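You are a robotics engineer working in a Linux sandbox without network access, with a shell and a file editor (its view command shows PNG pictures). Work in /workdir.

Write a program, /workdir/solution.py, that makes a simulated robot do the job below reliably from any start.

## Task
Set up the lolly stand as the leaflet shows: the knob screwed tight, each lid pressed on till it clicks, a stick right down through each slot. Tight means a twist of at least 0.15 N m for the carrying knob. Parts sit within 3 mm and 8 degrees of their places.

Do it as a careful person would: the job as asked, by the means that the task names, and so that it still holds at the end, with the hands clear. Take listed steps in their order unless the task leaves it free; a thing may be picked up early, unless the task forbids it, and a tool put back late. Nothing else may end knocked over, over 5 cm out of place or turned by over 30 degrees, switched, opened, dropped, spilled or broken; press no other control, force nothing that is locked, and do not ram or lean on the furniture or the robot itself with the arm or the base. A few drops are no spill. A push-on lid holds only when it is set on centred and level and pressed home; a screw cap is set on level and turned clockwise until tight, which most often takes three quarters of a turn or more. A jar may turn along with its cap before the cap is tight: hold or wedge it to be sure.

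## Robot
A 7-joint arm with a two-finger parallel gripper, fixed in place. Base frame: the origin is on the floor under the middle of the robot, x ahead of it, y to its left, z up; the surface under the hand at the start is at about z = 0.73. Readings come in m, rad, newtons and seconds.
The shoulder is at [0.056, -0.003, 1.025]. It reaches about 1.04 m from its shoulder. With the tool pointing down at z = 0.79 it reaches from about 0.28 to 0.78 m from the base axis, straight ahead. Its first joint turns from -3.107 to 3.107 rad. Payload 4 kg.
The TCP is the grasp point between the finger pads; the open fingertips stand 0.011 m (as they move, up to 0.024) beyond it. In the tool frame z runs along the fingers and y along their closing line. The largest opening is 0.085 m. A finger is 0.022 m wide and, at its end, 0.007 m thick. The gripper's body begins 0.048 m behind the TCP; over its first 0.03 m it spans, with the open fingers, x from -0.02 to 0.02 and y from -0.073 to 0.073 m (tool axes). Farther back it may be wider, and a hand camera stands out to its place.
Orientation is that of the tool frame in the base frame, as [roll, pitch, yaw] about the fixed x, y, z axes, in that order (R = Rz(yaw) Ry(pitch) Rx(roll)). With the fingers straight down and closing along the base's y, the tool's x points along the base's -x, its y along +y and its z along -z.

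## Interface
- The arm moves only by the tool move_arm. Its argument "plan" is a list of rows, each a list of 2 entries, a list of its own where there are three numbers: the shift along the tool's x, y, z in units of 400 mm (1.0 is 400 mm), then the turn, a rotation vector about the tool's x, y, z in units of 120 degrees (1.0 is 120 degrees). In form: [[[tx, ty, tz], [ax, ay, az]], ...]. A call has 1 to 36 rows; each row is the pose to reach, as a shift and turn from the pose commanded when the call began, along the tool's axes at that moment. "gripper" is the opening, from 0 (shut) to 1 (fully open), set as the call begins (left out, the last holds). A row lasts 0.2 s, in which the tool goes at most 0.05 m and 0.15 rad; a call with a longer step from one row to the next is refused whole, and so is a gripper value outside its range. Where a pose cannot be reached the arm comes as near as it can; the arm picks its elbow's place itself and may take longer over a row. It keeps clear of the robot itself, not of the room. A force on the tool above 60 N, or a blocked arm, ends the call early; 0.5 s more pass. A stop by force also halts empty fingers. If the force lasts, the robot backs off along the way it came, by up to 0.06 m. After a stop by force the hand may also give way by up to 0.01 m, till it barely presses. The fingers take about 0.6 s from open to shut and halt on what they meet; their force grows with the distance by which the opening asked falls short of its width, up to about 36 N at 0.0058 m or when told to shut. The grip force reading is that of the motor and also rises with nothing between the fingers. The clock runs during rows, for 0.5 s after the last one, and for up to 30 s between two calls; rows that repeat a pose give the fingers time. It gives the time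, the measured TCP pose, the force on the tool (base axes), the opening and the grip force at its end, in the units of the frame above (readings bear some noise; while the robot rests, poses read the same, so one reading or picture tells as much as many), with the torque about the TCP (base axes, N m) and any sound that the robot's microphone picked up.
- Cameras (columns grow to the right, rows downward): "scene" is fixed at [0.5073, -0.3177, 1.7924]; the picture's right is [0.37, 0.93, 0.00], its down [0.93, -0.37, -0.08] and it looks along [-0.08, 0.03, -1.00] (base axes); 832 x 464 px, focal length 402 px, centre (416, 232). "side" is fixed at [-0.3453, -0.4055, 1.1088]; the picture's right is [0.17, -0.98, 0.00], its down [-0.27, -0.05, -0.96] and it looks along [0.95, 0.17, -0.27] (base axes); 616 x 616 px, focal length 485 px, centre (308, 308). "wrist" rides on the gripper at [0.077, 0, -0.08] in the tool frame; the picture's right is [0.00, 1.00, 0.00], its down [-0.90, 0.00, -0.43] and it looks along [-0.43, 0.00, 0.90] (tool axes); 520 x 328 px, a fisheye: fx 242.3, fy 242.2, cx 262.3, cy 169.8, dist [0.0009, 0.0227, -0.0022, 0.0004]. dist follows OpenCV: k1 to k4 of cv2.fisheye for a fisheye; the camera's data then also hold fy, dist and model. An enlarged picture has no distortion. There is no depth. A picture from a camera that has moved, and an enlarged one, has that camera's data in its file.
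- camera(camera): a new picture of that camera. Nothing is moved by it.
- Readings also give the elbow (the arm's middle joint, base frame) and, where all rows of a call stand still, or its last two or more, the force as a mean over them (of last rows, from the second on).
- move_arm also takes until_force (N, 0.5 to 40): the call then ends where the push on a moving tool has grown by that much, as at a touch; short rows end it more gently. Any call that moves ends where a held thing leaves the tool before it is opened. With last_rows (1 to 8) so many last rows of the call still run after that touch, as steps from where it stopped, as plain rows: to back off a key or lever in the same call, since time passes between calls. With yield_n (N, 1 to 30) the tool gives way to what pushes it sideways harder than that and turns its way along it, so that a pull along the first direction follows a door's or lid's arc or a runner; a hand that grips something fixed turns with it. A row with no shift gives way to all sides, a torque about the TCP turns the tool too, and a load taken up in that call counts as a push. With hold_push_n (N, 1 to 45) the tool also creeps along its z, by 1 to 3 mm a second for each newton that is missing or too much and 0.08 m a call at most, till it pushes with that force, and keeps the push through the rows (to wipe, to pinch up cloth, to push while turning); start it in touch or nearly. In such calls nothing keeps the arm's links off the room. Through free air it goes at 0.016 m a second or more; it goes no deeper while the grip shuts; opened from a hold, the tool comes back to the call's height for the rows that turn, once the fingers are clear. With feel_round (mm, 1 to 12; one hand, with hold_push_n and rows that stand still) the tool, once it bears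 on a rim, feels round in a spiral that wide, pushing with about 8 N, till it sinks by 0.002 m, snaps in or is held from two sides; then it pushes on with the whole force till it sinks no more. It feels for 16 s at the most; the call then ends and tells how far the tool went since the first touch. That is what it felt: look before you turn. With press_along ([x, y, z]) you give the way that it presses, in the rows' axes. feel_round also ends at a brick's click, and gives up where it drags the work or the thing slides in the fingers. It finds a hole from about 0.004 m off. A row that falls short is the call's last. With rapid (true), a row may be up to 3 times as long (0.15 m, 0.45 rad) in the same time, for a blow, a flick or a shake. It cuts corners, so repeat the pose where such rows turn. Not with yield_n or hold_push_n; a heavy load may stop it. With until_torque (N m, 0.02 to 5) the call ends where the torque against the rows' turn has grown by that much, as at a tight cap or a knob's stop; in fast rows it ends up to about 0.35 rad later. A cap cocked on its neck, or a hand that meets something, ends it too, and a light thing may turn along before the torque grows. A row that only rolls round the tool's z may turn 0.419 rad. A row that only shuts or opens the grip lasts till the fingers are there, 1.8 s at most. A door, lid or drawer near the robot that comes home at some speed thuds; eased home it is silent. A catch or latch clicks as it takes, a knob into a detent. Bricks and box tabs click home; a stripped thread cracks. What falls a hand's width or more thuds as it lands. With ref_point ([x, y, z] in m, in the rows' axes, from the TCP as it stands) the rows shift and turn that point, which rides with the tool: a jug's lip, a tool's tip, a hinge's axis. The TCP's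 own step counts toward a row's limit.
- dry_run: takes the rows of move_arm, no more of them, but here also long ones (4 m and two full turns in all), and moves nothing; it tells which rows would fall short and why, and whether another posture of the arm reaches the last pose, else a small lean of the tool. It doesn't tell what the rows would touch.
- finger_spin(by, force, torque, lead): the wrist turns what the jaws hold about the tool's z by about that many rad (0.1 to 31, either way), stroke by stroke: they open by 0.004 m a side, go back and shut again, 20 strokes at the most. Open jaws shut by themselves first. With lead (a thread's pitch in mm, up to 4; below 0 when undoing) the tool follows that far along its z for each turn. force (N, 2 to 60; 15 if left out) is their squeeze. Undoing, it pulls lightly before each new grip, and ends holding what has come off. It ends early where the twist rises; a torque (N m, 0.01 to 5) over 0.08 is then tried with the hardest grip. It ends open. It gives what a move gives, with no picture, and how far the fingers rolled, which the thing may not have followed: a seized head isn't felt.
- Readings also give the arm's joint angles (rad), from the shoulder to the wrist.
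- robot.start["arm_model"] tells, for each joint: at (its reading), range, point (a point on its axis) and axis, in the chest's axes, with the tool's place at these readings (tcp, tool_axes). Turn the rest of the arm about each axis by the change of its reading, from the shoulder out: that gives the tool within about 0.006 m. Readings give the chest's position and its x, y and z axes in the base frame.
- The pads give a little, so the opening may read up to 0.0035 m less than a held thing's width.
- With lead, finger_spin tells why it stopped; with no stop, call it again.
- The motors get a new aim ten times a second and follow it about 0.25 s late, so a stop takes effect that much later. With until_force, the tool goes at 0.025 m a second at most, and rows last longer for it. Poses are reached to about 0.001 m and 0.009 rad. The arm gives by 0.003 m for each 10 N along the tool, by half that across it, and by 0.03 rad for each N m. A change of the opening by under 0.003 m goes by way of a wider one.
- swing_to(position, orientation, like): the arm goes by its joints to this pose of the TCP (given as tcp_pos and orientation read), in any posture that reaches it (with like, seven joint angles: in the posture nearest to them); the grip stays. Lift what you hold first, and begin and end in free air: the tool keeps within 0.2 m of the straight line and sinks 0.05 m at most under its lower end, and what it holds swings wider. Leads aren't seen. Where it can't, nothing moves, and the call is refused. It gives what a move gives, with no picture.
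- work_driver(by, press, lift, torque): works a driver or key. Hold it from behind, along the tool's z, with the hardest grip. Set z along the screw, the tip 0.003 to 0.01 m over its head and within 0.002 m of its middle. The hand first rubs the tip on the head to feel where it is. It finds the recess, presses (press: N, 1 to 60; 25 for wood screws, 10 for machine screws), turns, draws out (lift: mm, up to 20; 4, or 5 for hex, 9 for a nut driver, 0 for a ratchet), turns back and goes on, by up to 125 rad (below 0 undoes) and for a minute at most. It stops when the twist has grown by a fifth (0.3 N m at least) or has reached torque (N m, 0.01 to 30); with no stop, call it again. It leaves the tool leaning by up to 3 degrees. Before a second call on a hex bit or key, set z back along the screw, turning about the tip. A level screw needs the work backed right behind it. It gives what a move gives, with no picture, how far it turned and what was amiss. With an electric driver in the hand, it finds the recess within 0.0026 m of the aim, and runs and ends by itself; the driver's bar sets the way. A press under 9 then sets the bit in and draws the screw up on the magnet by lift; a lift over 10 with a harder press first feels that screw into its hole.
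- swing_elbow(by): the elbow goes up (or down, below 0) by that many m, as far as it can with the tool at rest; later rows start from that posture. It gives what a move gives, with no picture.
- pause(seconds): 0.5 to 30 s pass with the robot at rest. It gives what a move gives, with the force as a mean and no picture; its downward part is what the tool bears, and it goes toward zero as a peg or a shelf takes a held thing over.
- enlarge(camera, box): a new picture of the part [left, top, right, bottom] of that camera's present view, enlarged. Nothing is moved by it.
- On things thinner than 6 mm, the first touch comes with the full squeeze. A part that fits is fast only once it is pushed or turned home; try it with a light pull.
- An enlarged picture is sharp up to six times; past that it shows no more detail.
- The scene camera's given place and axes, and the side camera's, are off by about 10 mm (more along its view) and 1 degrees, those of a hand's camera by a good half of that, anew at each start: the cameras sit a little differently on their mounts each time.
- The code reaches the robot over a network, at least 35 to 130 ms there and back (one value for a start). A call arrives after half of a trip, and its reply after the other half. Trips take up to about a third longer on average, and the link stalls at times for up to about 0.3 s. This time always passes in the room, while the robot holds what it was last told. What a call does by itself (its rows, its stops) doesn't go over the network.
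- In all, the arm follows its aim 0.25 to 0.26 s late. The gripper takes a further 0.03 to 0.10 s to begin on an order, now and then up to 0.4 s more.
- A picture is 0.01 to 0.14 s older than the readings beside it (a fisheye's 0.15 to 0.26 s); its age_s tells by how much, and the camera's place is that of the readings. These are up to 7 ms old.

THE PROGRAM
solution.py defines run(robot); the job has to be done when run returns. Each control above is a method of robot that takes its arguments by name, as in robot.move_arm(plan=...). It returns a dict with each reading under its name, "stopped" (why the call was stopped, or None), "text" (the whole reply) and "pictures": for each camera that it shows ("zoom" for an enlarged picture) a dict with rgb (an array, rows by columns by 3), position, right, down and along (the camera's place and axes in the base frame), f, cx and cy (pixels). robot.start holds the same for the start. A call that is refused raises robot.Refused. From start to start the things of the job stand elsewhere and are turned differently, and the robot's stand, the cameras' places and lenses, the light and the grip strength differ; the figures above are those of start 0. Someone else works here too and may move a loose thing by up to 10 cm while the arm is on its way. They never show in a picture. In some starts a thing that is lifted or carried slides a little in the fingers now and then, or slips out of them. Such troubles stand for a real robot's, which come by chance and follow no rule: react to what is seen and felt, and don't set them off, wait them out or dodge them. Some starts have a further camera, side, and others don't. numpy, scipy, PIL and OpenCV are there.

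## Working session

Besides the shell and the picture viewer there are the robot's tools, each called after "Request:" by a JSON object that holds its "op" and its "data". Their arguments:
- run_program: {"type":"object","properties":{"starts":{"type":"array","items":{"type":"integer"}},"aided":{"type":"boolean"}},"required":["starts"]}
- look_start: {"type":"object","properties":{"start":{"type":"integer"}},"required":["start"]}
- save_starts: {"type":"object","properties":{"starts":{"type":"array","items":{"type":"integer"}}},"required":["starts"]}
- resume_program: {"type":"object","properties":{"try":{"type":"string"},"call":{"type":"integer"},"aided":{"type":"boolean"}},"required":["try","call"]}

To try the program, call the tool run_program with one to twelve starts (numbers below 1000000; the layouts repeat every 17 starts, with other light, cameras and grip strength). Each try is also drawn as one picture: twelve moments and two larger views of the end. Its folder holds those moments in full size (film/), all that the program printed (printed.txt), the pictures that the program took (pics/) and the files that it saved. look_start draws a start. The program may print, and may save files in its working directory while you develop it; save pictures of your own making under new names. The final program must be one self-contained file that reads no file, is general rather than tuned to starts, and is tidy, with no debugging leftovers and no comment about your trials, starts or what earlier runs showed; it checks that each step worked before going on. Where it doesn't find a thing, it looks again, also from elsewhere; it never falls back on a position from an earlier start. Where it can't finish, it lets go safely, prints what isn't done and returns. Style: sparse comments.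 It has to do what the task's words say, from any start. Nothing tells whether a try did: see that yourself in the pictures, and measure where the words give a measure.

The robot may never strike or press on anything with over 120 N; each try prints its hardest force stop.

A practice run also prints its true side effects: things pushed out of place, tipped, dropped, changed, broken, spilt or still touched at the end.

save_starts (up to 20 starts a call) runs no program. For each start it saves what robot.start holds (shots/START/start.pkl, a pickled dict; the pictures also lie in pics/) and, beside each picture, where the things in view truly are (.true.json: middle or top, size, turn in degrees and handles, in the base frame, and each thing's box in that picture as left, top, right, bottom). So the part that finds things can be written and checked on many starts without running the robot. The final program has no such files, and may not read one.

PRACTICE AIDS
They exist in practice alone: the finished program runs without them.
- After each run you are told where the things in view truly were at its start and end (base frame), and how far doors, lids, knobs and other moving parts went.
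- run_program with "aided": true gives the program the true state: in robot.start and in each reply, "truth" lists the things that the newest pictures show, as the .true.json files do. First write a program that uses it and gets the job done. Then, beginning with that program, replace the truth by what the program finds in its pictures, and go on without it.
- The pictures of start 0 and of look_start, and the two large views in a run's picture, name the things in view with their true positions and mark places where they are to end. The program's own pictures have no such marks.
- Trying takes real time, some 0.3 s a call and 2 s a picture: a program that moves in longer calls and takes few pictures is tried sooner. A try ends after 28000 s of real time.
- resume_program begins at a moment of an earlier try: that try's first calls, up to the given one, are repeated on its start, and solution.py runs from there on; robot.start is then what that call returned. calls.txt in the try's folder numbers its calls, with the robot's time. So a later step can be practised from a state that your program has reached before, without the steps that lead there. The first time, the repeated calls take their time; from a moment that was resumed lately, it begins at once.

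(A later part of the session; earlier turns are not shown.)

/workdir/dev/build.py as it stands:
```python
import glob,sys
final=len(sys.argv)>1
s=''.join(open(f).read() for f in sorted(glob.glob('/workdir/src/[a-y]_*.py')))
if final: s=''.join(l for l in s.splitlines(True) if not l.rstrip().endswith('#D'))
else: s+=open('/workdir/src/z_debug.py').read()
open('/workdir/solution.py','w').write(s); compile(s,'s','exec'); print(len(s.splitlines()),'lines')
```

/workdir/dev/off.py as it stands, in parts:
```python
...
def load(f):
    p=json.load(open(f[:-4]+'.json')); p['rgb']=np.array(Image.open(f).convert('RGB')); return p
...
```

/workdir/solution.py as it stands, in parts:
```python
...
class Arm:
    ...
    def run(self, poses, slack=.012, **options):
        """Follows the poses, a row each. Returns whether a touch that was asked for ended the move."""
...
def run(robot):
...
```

```bash
cd /workdir && sed -n 16,34p runs/045_start98/calls.txt | tr '\n' ';'; cat > dev/restart.py <<'E'
# restart.py LAYOUT : debug solution.py that runs the whole job from a resumed moment
import sys,subprocess,pickle,numpy as np
subprocess.run(['python','/workdir/dev/build.py'])
st=pickle.load(open(f'/workdir/shots/{sys.argv[1]}/start.pkl','rb'))
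open('/workdir/solution.py','a').write(f'''
_whole = _run
def _run(robot):
    pictures = dict(robot.r.camera(camera='scene')['pictures'], **robot.r.camera(camera='wrist')['pictures'])
    robot.start = dict(robot.r.pause(seconds=.5), arm_model=dict(point={np.asarray(st['arm_model']['point']).tolist()}), pictures=pictures)
    _whole(robot)
''')
E
python dev/restart.py 13
```

```text
16 33.9 s camera;17 37.0 s move_arm;18 37.1 s camera;19 40.8 s move_arm;20 40.9 s camera;21 52.5 s move_arm;22 52.7 s enlarge;23 56.4 s move_arm;24 56.5 s camera;25 58.8 s move_arm;26 59.0 s camera;27 61.6 s move_arm;28 61.8 s camera;29 64.2 s move_arm;30 64.3 s camera;31 66.7 s move_arm;32 66.8 s enlarge;33 67.0 s enlarge;34 70.7 s move_arm;1901 lines
```

```bash
cd /workdir && ls && ls dev && wc -l src/* && cat dev/restart.py && tail -30 solution.py
```

```text
dev
dump.py
dump2.py
mont.py
pics
runs
shots
solution.py
src
start0
b_carry.py
b_carry2.py
b_carry3.py
b_carry4.py
b_drag.py
b_pinch.py
b_swing.py
build.py
cal9.pkl
ed.py
ev.sh
final_045.py
fs.py
fs2.py
fs3.py
fs4.py
fs_cases.pkl
fs_cases.py
fs_found.pkl
geo.pkl
geo0.py
hand0.py
hooks_shift.py
lib0.py
lib1.py
lint.py
mkscenes.py
mock.py
mock2.py
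mont.py
off.py
post.py
restart.py
resume.py
room0.py
scenes.pkl
show.sh
src_017
src_022
src_025
src_045
st.sh
stickhand.pkl
stickhand.py
sw.py
t1.py
t10.py
t11.py
t12.py
t13.py
t14.py
t15.py
t16.py
t17.py
t18.py
t19.py
t2.py
t20.py
t21.py
t22.py
t3.py
t4.py
t5.py
t6.py
t7.py
t8.py
t9.py
t_follow.py
t_fs5.py
t_fs6.py
t_hold.py
t_rack.py
t_rack2.py
t_rack3.py
t_seat.py
t_tip.py
v26.py
v73.py
  305 src/a_geometry.py
  257 src/b_vision.py
  239 src/c_scene.py
  167 src/d_arm.py
  224 src/e_plan.py
  653 src/f_job.py
   56 src/z_debug.py
 1901 total
# restart.py LAYOUT : debug solution.py that runs the whole job from a resumed moment
import sys,subprocess,pickle,numpy as np
subprocess.run(['python','/workdir/dev/build.py'])
st=pickle.load(open(f'/workdir/shots/{sys.argv[1]}/start.pkl','rb'))
open('/workdir/solution.py','a').write(f'''
_whole = _run
def _run(robot):
    pictures = dict(robot.r.camera(camera='scene')['pictures'], **robot.r.camera(camera='wrist')['pictures'])
    robot.start = dict(robot.r.pause(seconds=.5), arm_model=dict(point={np.asarray(st['arm_model']['point']).tolist()}), pictures=pictures)
    _whole(robot)
''')
    kind = hold.part.kind
    when = _D.setdefault('when' + kind, list(rng.choice(np.arange(1, 7), DROPS.get(kind, 0), replace=False)))
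    if job.to_do(kind) in when and hold.handling is HANDLING[kind] and norm(hold.part.origin - hold.rest[:3, 3]) < .01:
        when.remove(job.to_do(kind))
        way_ = unit(way[-2][:3, 3] - way[0][:3, 3]); h = rng.uniform(0, max(norm(way[-2][:3, 3] - way[0][:3, 3]) - .08, 0)); log('TEST DROP', kind, h)
        arm.move(way[0], frame(origin=way_ * h) @ way[0])
        try: arm.run([frame(origin=way_ * .03 * k) @ arm.pose for k in (1, 2)], gripper=(arm.width + .012) / .085); arm.grip(0)
        except Setback: arm.grip(0)
        job.carry_along()
class _Robot:
    def __init__(s, robot): s.r, s.start, s.Refused = robot, robot.start, robot.Refused
    def __getattr__(s, name):
        def call(**kw):
            r = getattr(s.r, name)(**kw); _D['n'] += 1; _D['t'] = r.get('time', _D['t'])
            if r.get('truth') and r.get('pictures'): _D['truth'] = r['truth']
            return r
        return call
_run = run
def run(robot):
    try: _run(_Robot(robot))
    except Exception:
        log(traceback.format_exc()); print(traceback.format_exc()[-300:])
    finally:
        pickle.dump(_D['snaps'], open('snaps.pkl', 'wb')); log('cpu', time.process_time())

_whole = _run
def _run(robot):
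    pictures = dict(robot.r.camera(camera='scene')['pictures'], **robot.r.camera(camera='wrist')['pictures'])
    robot.start = dict(robot.r.pause(seconds=.5), arm_model=dict(point=[[0.06, 0.0, -0.1284], [0.0644, -0.0031, 0.0], [0.101, 0.0377, 0.2032], [0.1272, 0.086, 0.4064], [0.2447, 0.2571, 0.3869], [0.3068, 0.3423, 0.377], [0.3067, 0.3425, 0.2095]]), pictures=pictures)
    _whole(robot)
```

```bash
cd /workdir && diff -r dev/src_045 src
```

```text
diff -r dev/src_045/d_arm.py src/d_arm.py
6a7,8
> # How far out the hand can stand upright over the post.
> UPRIGHT_REACH = .675
23a26,28
> 
>     def reach(self, places):
>         return norm((places - self.shoulder)[..., :2])
diff -r dev/src_045/e_plan.py src/e_plan.py
175a176,184
>     def haul(self, stand):
>         """The shortest shift of the stand to a clear place in easy reach."""
>         steps, columns = np.arange(-.15, .15, .005), self.scene.columns(*stand)
>         places = stand[0].origin + lattice(steps, steps).reshape(-1, 3)
>         places = places[self.arm.reach(places) < UPRIGHT_REACH - .015]
>         room = (cdist(places[:, :2], columns[:, :2]) - columns[:, 3]).min(1)
>         shifts = places - stand[0].origin
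>         return frame(origin=shifts[(norm(shifts) + 10 * np.maximum(.1 - room, 0)).argmin()])
> 
diff -r dev/src_045/f_job.py src/f_job.py
99c99
<         reach = norm((place - self.arm.shoulder)[:2])
---
>         reach = self.arm.reach(place)
208,209c208
<                 found = [part for part in self.find(kind, views, centre, half)
<                          if norm((part.origin - self.arm.shoulder)[:2]) > .25]
---
>                 found = [part for part in self.find(kind, views, centre, half) if self.arm.reach(part.origin) > .25]
353c352,353
<             self.put_down()
---
>             if self.hold:
>                 self.put_down()
514c514
<         places = places[abs(norm((places - self.arm.shoulder)[:, :2]) - .47) < .15]
---
>         places = places[abs(self.arm.reach(places) - .47) < .15]
525a526,527
>             if np.isinf(self.planner.setting(part, seats)).all():
>                 return
544a547,565
>     def draw_near(self):
>         """Slides the stand nearer by the holder's hub, so that the knob can be screwed on from straight above."""
>         arm, holder, opening = self.arm, self.stand[1], HANDLING['holder'].opening
>         if (grip := self.planner.grip(holder, [holder])) is None:
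>             raise Unfinished('the stand is out of reach')
>         self.travel(raised(holder.pose @ grip, .03), opening)
>         self.check_stand(self.look(holder.ball()), holder)
>         if arm.feel(holder.pose @ grip, 5, .008):
>             raise Setback('the fingers met something on their way to the stand')
>         arm.grip(0)
>         start = arm.pose
>         log('haul', self.planner.haul(self.stand)[:3, 3], arm.width)  #D
>         with suppress(Setback):
>             arm.feel(self.planner.haul(self.stand) @ start, 10)
>         arm.grip(opening)
>         for thing in self.stand:
>             thing.pose = frame(origin=(arm.pose - start)[:3, 3] * (1, 1, 0)) @ thing.pose
>         self.view_stand()
> 
577a599,601
>             if kind == 'knob' and self.arm.reach(self.stand[0].origin) > UPRIGHT_REACH:
>                 self.draw_near()
>                 return
```

Request:
{"op": "resume_program", "data": {"try": "045_start98", "call": 26, "aided": true}}

```text
start 98: the program ran to its end; ended at 944 s after 393 calls; force stops 0; side effects: none; picture: runs/047_start98/film.png
truly, at the start (base frame, m): lolly stand base middle [0.589, 0.289, 0.777], turned -9.0 degrees; ring holder middle [0.725, 0.55, 0.741], turned -60.0 degrees; lolly mould middle [0.618, 0.033, 0.767], turned -98.0 degrees; lolly stick middle [0.725, 0.161, 0.795], turned 0.0 degrees; lolly mould middle [0.542, 0.058, 0.767], turned -35.0 degrees; lolly stick middle [0.725, 0.129, 0.795], turned 0.0 degrees; lolly mould middle [0.497, 0.156, 0.767], turned -99.0 degrees; lolly stick middle [0.725, 0.095, 0.795], turned 0.0 degrees; lolly mould middle [0.822, 0.027, 0.767], turned 175.0 degrees; lolly stick middle [0.725, 0.065, 0.795], turned 0.0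 degrees; lolly mould middle [0.431, 0.304, 0.767], turned 90.0 degrees; lolly stick middle [0.725, 0.031, 0.795], turned 0.0 degrees; lolly mould middle [0.662, -0.057, 0.767], turned 174.0 degrees; lolly stick middle [0.725, 0.001, 0.795], turned 0.0 degrees; carrying knob middle [0.451, 0.364, 0.759], turned -130.0 degrees; mould lid middle [0.408, 0.623, 0.741], turned -88.0 degrees
truly, at the end (base frame, m): lolly stand base middle [0.648, 0.298, 0.777], turned -7.0 degrees; ring holder middle [0.647, 0.297, 0.798], turned -67.0 degrees; lolly mould middle [0.671, 0.239, 0.776], turned -122.0 degrees; lolly stick middle [0.685, 0.345, 0.799], turned 53.0 degrees; lolly mould middle [0.685, 0.346, 0.776], turned 9.0 degrees; lolly stick middle [0.707, 0.289, 0.799], turned 52.0 degrees; lolly mould middle [0.623, 0.354, 0.776], turned -53.0 degrees; lolly stick middle [0.623, 0.353, 0.799], turned 53.0 degrees; lolly mould middle [0.609, 0.248, 0.776], turned -170.0 degrees; lolly stick middle [0.671, 0.239, 0.799], turned 53.0 degrees; lolly mould middle [0.708, 0.289, 0.776], turned 75.0 degrees; lolly stick middle [0.584, 0.305, 0.799], turned 53.0 degrees; lolly mould middle [0.585, 0.305, 0.776], turned 115.0 degrees; lolly stick middle [0.609, 0.247, 0.799], turned 54.0 degrees; carrying knob middle [0.648, 0.298, 0.838], turned -158.0 degrees; mould lid middle [0.609, 0.248, 0.814], turned -127.0 degrees
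The lolly stand is set up.
```

```bash
cd /workdir && cat dev/show.sh && ls runs/047_start98 && grep -rn -i "haul" runs/047_start98/*.txt | head
```

```text
#!/bin/bash
# show.sh run from to [t]  : debug lines between call numbers; t keeps traces
awk -v a=$2 -v b=$3 '$1>=a && $1<=b' runs/$1/debug.txt | sed -E "s/\{'mean force[^]]*\](, )?\}?//; s/stopped in row ([0-9]+): (.{0,50}).*/STOP\1 \2/; s/ +/ /g" | ( [ "$4" = t ] && cat || grep -v ' \. ' ) | cut -c1-230
calls.txt
debug.txt
film
film.png
pics
printed.txt
snaps.pkl
solution.py
runs/047_start98/debug.txt:91: 44  140.1 haul [-0.035 -0.02   0.   ] 0.033
```

View /workdir/runs/047_start98/film.png

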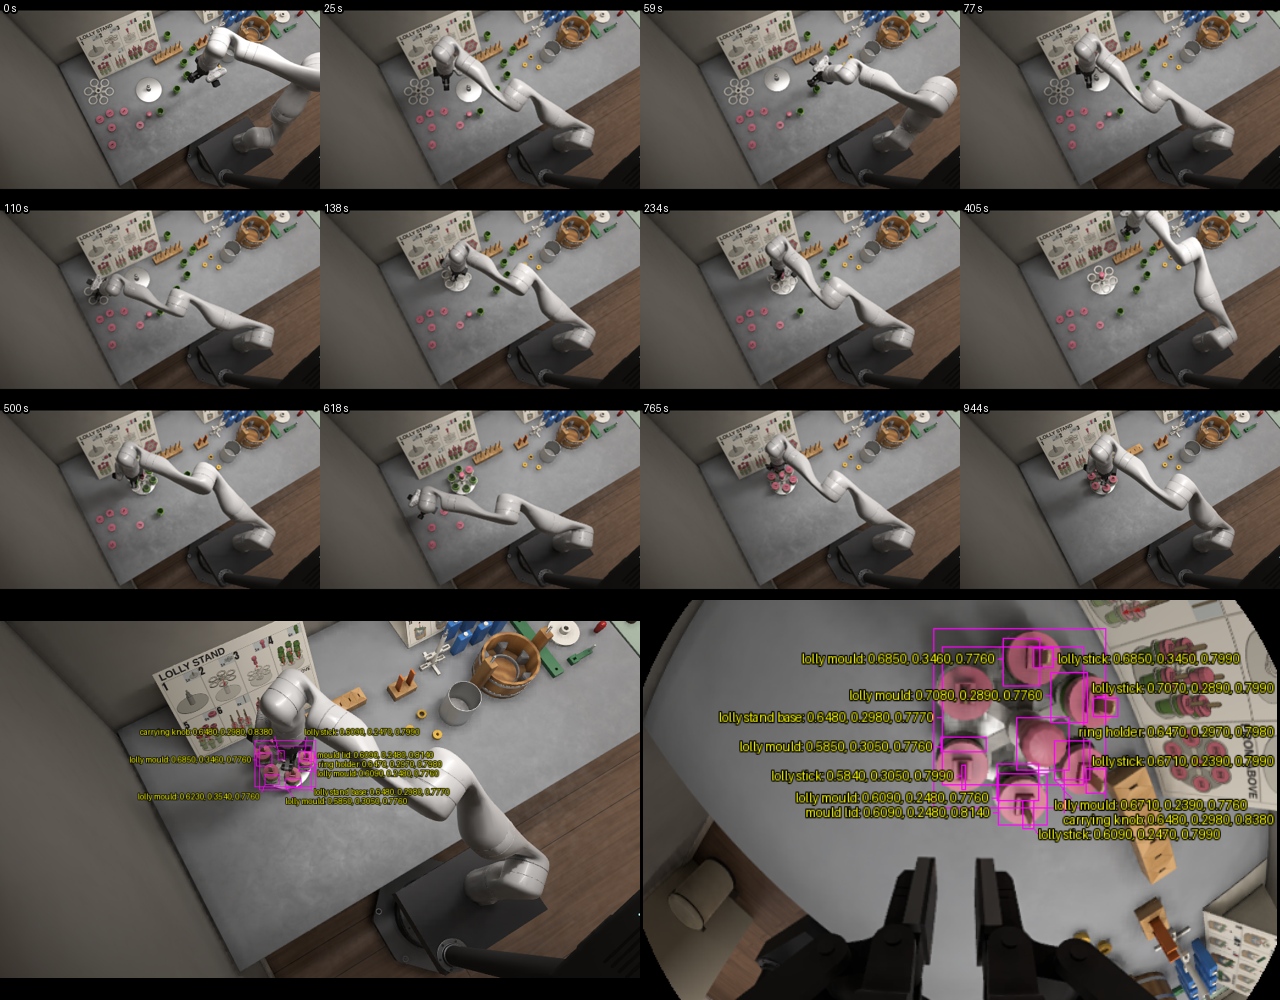

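```bash
cd /workdir && dev/show.sh 047_start98 30 75 t | head -90
```

```text
 30 116.9 in hand holder [0.86 0.85 0.85 0.26 0.32 0.23 0.24 0.24 0.34 0.29 0.23 0.32 0.28 0.28 0.24 0.29 0.28 0.28 0.3 0.23 0.27 0.27 0.22 0.25 0.26 0.27 0.25 0.24] shift [ 0.2 0.1 -0.4] turn [ 0. 0.2 -0.1]
 30 116.9 vs truth holder [-0.5 -0.8 0.6] yaw 0.1 tilt 0.4 0
 30 116.9 stand share 0.65 shift [ 0.3 -0.1 -0. ] turn [-0. -0. 0.]
 30 116.9 vs truth base [-0.2 -0.9 0.9] yaw -0.1 tilt 0.0 0
 31 121.3 . 8 {'until_force': 4} [0.6757 0.3135 0.8498] d [ 0.5 -0.7 0.6] F [0.0, 0.0, 0.6] M 0.03 w 0.0334 j [ 0.5 0.8 0. 1.5 -0.2 0.4 0.2] 
 32 122.5 . 3 {} [0.675 0.3148 0.8491] d [-0.2 0.6 -0.1] F [0.4, 0.4, -0.6] M 0.01 w 0.0334 j [ 0.5 0.8 0. 1.5 -0.2 0.4 0.2] 
 33 123.8 . 3 {} [0.675 0.3149 0.8492] d [-0.2 0.7 -0. ] F [-0.7, -0.5, -0.6] M 0.01 w 0.0334 j [ 0.5 0.8 0.1 1.5 -0.2 0.4 0.2] 
 34 125.0 . 3 {} [0.6746 0.314 0.8492] d [-0.6 -0.2 -0. ] F [0.0, -0.8, -1.0] M -0.01 w 0.0334 j [ 0.5 0.8 0.1 1.5 -0.2 0.4 0.2] 
 35 127.7 . 11 {'until_force': 4} [0.6748 0.3139 0.821 ] d [-0.4 -0.3 8.3] F [1.2, 0.3, 0.4] M 0.02 w 0.0334 j [ 0.5 0.8 0. 1.5 -0.2 0.3 0.2] STOP10 the force on the tool changed by as much as was as
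 35 127.7 touch True [-0.4464 -0.3201 0.264 ]
 36 129.4 . 4 {'gripper': 0.5647058823529412} [0.6743 0.3131 0.8211] d [-0.5 -0.8 0.1] F [-0.5, -0.4, 0.3] M 0.02 w 0.0479 j [ 0.5 0.8 0. 1.5 -0.2 0.3 0.2] 
 37 130.6 . 3 {} [0.6749 0.3142 0.8547] d [ 0.1 0.3 -1.3] F [-0.6, 0.3, 0.6] M 0.0 w 0.0479 j [ 0.5 0.8 0.1 1.5 -0.2 0.4 0.2] 
 38 130.6 stand shares [0.35 0.88]
 38 130.6 seated holder share 0.90 shift [-0.5 -1. -0.5] turn [-0. 0. -0.3]
 38 130.6 vs truth holder [-0.7 -0.9 0.7] yaw -0.4 tilt 0.0 0
 39 132.7 . 5 {} [0.656 0.3035 0.8937] d [ 0.1 -1.3 0.1] F [-0.3, -0.1, 0.2] M 0.02 w 0.0479 j [ 0.5 0.7 0.1 1.5 -0.2 0.4 0.1] 
 40 132.7 stand shares [0.35 0.88]
 40 132.7 vs truth base [ 0. -0.7 0.9] yaw -0.1 tilt 0.0 0
 40 132.7 vs truth holder [-0.5 -0.7 0.7] yaw -0.4 tilt 0.0 0
 40 132.7 grip holder [0.6815 0.3173 0.7877] style [0.006 0.12 ] heading 0.657 cost 0.526
 41 136.0 . 9 {'gripper': 0.5647058823529412} [0.6807 0.3183 0.8503] d [0.5 2. 2.4] F [0.9, 0.1, -0.4] M -0.01 w 0.0479 j [ 0.5 1. 0.1 0.8 -0.1 1.2 0.2] 
 42 136.0 stand share 0.81 shift [ 0.2 -0. -0. ] turn [-0. 0. 0.]
 42 136.0 vs truth holder [-0.3 -0.7 0.7] yaw -0.3 tilt 0.0 0
 43 138.4 . 6 {'until_force': 5} [0.6809 0.3159 0.816 ] d [ 0.5 -0.3 -1.9] F [-0.2, 0.2, 0.2] M -0.02 w 0.0479 j [ 0.5 1. 0.1 0.9 -0.1 1.1 0.2] 
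 44 140.1 . 4 {'gripper': 0.0} [0.6807 0.3166 0.8167] d [ 0.3 0.4 -1.2] F [0.1, 0.0, 2.6] M -0.01 w 0.033 j [ 0.5 1.1 0.1 0.9 -0.1 1.1 0.3] 
 44 140.1 haul [-0.035 -0.02 0. ] 0.033
 45 143.1 . 12 {'until_force': 10} [0.6455 0.2955 0.8168] d [ 0.1 -0.7 -1.1] F [2.5, 1.0, 0.8] M 0.0 w 0.033 j [ 0.5 0.9 0.1 1.1 -0.1 1. 0.3] 
 46 144.8 . 4 {'gripper': 0.5647058823529412} [0.6455 0.2955 0.8168] d [ 0.1 -0.7 -1.1] F [-0.9, 0.1, -0.7] M -0.01 w 0.0479 j [ 0.5 0.9 0.1 1.1 -0.1 1. 0.3] 
 47 147.2 . 9 {} [0.6213 0.285 0.8931] d [ 0. -0.1 -0.5] F [1.0, -0.1, 0.2] M -0.01 w 0.0479 j [ 0.5 0.6 0.1 1.7 -0.2 0.4 0.1] 
 48 147.2 stand shares [0.35 0.87]
 48 147.2 vs truth base [-1.1 0.4 0.9] yaw 0.3 tilt 0.0 0
 48 147.2 vs truth holder [-0.6 -0.6 0.6] yaw 0.0 tilt 0.0 0
 48 147.2 grip knob [0.4506 0.3632 0.7312] style [0.038 0. ] heading 0.7854 cost 0.2079
 49 150.4 . 10 {'gripper': 0.5411764705882353} [0.45 0.3623 0.8229] d [-0.6 -0.9 0.9] F [0.2, 0.6, -0.3] M 0.01 w 0.0457 j [ 0.8 0.8 0. 1.5 -0. 0.9 0.1] 
 50 150.4 located knob share 0.89 shift [0.2 0. 0. ] turn [ 0. 0. -0.]
 50 150.4 vs truth knob [-0.3 -0.8 1.2] yaw tilt 0.0 0
 51 152.7 . 5 {'until_force': 5} [0.4516 0.3647 0.7905] d [ 0.9 1.5 -1.5] F [-0.1, -1.0, 0.0] M 0.02 w 0.0457 j [ 0.8 0.8 0. 1.5 -0. 0.8 0.1] 
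 52 153.6 . 1 {} [0.4516 0.3647 0.7908] d [ 0.9 1.5 -1.2] F [0.3, 0.1, 0.3] M 0.03 w 0.0457 j [ 0.8 0.8 0. 1.5 -0. 0.8 0.1] 
 53 153.6 located knob share 0.87 shift [-0.1 0. 0. ] turn [ 0. -0. -0.]
 53 153.6 vs truth knob [-0.4 -0.7 1.2] yaw tilt 0.0 0
 54 155.4 . 4 {'gripper': 0.0} [0.4517 0.3647 0.7909] d [ 0.5 0.6 -0.1] F [0.2, -0.1, -0.2] M 0.03 w 0.0314 j [ 0.8 0.8 0. 1.5 -0. 0.8 0.1] 
 54 155.4 gripped 0.0314
 54 155.4 seat costs [0.1252]
 55 157.3 . 6 {} [0.4507 0.367 0.9178] d [-0.5 2.9 0.1] F [0.4, 0.1, 0.1] M 0.02 w 0.0314 j [ 0.8 0.6 0. 1.4 -0. 1.1 0.1] 
 56 159.5 . 8 {} [0.6491 0.2997 0.917 ] d [ 1.4 1.8 -0.7] F [-0.3, -0.1, -0.7] M 0.02 w 0.0314 j [ 0.5 1. 0.1 0.7 -0.1 1.5 0.1] 
 57 159.5 in hand knob [0.9 0.89 0.92 0.22] shift [0.2 0.3 0.3] turn [ 0.1 -0.3 0. ]
 57 159.5 vs truth knob [-1.1 -0.4 0.7] yaw tilt 0.4 0
 57 159.5 stand share 0.83 shift [ 0.4 -0.1 0. ] turn [-0. -0. 0.]
 57 159.5 vs truth base [-0.7 0.2 0.9] yaw 0.4 tilt 0.0 0
 58 162.3 . 8 {'until_force': 4} [0.6485 0.2975 0.8895] d [ 0.4 -0.3 -1.2] F [-1.4, -0.7, -0.8] M -0.03 w 0.0314 j [ 0.5 1. 0.1 0.8 -0.1 1.4 0.1] 
 59 163.6 . 3 {} [0.6476 0.2979 0.8908] d [-0.5 0.1 0.1] F [-0.1, -0.8, -0.2] M 0.01 w 0.0314 j [ 0.5 1. 0.1 0.8 -0.1 1.4 0.1] 
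 60 164.8 . 3 {} [0.6485 0.2976 0.8904] d [ 0.4 -0.2 -0.3] F [-0.1, -0.3, -0.9] M 0.0 w 0.0314 j [ 0.5 1. 0.1 0.8 -0.1 1.4 0.1] 
 61 166.1 . 3 {} [0.6485 0.2976 0.8905] d [ 0.4 -0.2 -0.2] F [-0.4, 0.5, -1.0] M -0.01 w 0.0314 j [ 0.5 1. 0.1 0.8 -0.1 1.4 0.1] 
 62 167.9 . 7 {'until_force': 4} [0.6484 0.2977 0.8775] d [ 0.3 -0.1 7.8] F [-0.3, 0.1, 0.2] M -0.02 w 0.0314 j [ 0.5 1. 0.1 0.8 -0.1 1.4 0.1] STOP6 the force on the tool changed by as much as was as
 62 167.9 touch True [ 0.2952 -0.0778 -0.2395]
 63 170.1 . 8 {'hold_push_n': 3} [0.6484 0.2978 0.8775] d [ 0. 0.1 -0. ] F [0.3, -2.2, 1.7] M -0.01 w 0.0314 j [ 0.5 1. 0.1 0.8 -0.1 1.4 0.1] 
 64 233.5 . spin {} [0.6476 0.2987 0.8734] d [0. 0. 0.] F [-0.2, -0.1, 0.0] M 0.03 w 0.047 j [ 0.7 1. 0.6 0.8 -0.5 1.4 -2.9] 'fingers rolled': 15.708, 'strokes': 6}
 65 292.8 . spin {} [0.6481 0.2975 0.8718] d [0. 0. 0.] F [0.3, -0.7, -0.3] M -0.01 w 0.047 j [ 0.6 1. 0.5 0.8 -0.4 1.4 -2.7] 'fingers rolled': 12.392, 'strokes': 5}
 66 357.9 . spin {} [0.6477 0.2976 0.8715] d [0. 0. 0.] F [-1.0, -0.6, -0.7] M 0.01 w 0.0477 j [ 0.4 1. -0.1 0.8 0.1 1.4 0. ] the twist at the wrist rose to the torque asked for 'fingers rolled': 9.442, 'strokes': 6}
 67 369.7 . spin {} [0.6476 0.2976 0.8717] d [0. 0. 0.] F [0.2, -0.2, -0.6] M -0.02 w 0.0477 j [ 0.4 1. -0.1 0.8 0.1 1.4 0. ] the twist at the wrist rose to the torque asked for 'fingers rolled': 0.017, 'strokes': 2}
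 68 371.6 . 6 {'gripper': 0.5411764705882353} [0.6481 0.2977 0.8712] d [ 0.5 0.1 -0.5] F [-0.7, -0.1, -0.3] M 0.05 w 0.0466 j [ 0.4 1. -0.2 0.8 0.2 1.4 0.4] 
 69 373.2 . 4 {'gripper': 0.0} [0.6479 0.298 0.8716] d [ 0.3 0.4 -0.1] F [-0.6, 0.7, 0.5] M 0.04 w 0.032 j [ 0.4 1. -0.2 0.8 0.2 1.4 0.4] 
 70 374.4 . 3 {'hold_push_n': 8} [0.6479 0.298 0.8716] d [ 0.3 0.4 -0.1] F [-3.2, -0.3, 7.5] M 0.02 w 0.032 j [ 0.4 1. -0.2 0.8 0.2 1.4 0.4] 
 71 378.7 . 12 {'hold_push_n': 8, 'until_torque': 0.15} [0.6479 0.298 0.8717] d [0.3 0.4 0. ] F [-0.9, 0.1, 0.5] M -0.01 w 0.032 j [ 0.4 1. -0.2 0.8 0.1 1.3 0.3] STOP9 the torque grew by the amount asked; the commanded
 72 380.0 . 3 {'hold_push_n': 8} [0.6479 0.2979 0.8717] d [ 0. -0.1 -0. ] F [-2.9, -0.8, 7.3] M -0.01 w 0.032 j [ 0.4 1. -0.2 0.8 0.1 1.3 0.3] 
 73 381.6 . 12 {'hold_push_n': 8, 'until_torque': 0.2} [0.6479 0.2979 0.8717] d [ 0. -0.1 -0. ] F [0.0, 0.1, 1.0] M -0.05 w 0.032 j [ 0.4 1. -0.1 0.8 0.1 1.3 0.3] STOP3 the torque grew by the amount asked; the commanded
 74 382.8 . 3 {'hold_push_n': 8} [0.6479 0.2979 0.8717] d [-0. -0. 0.] F [-2.0, -2.3, 8.4] M -0.08 w 0.032 j [ 0.4 1. -0.1 0.8 0.1 1.3 0.3] 
 75 384.2 . 12 {'hold_push_n': 8, 'until_torque': 0.24} [0.6479 0.2979 0.8717] d [-0. -0. -0.] F [-0.8, 0.6, 0.0] M -0.12 w 0.032 j [ 0.4 1. -0.1 0.8 0.1 1.3 0.3] STOP4 the torque grew by the amount asked; the commanded
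```

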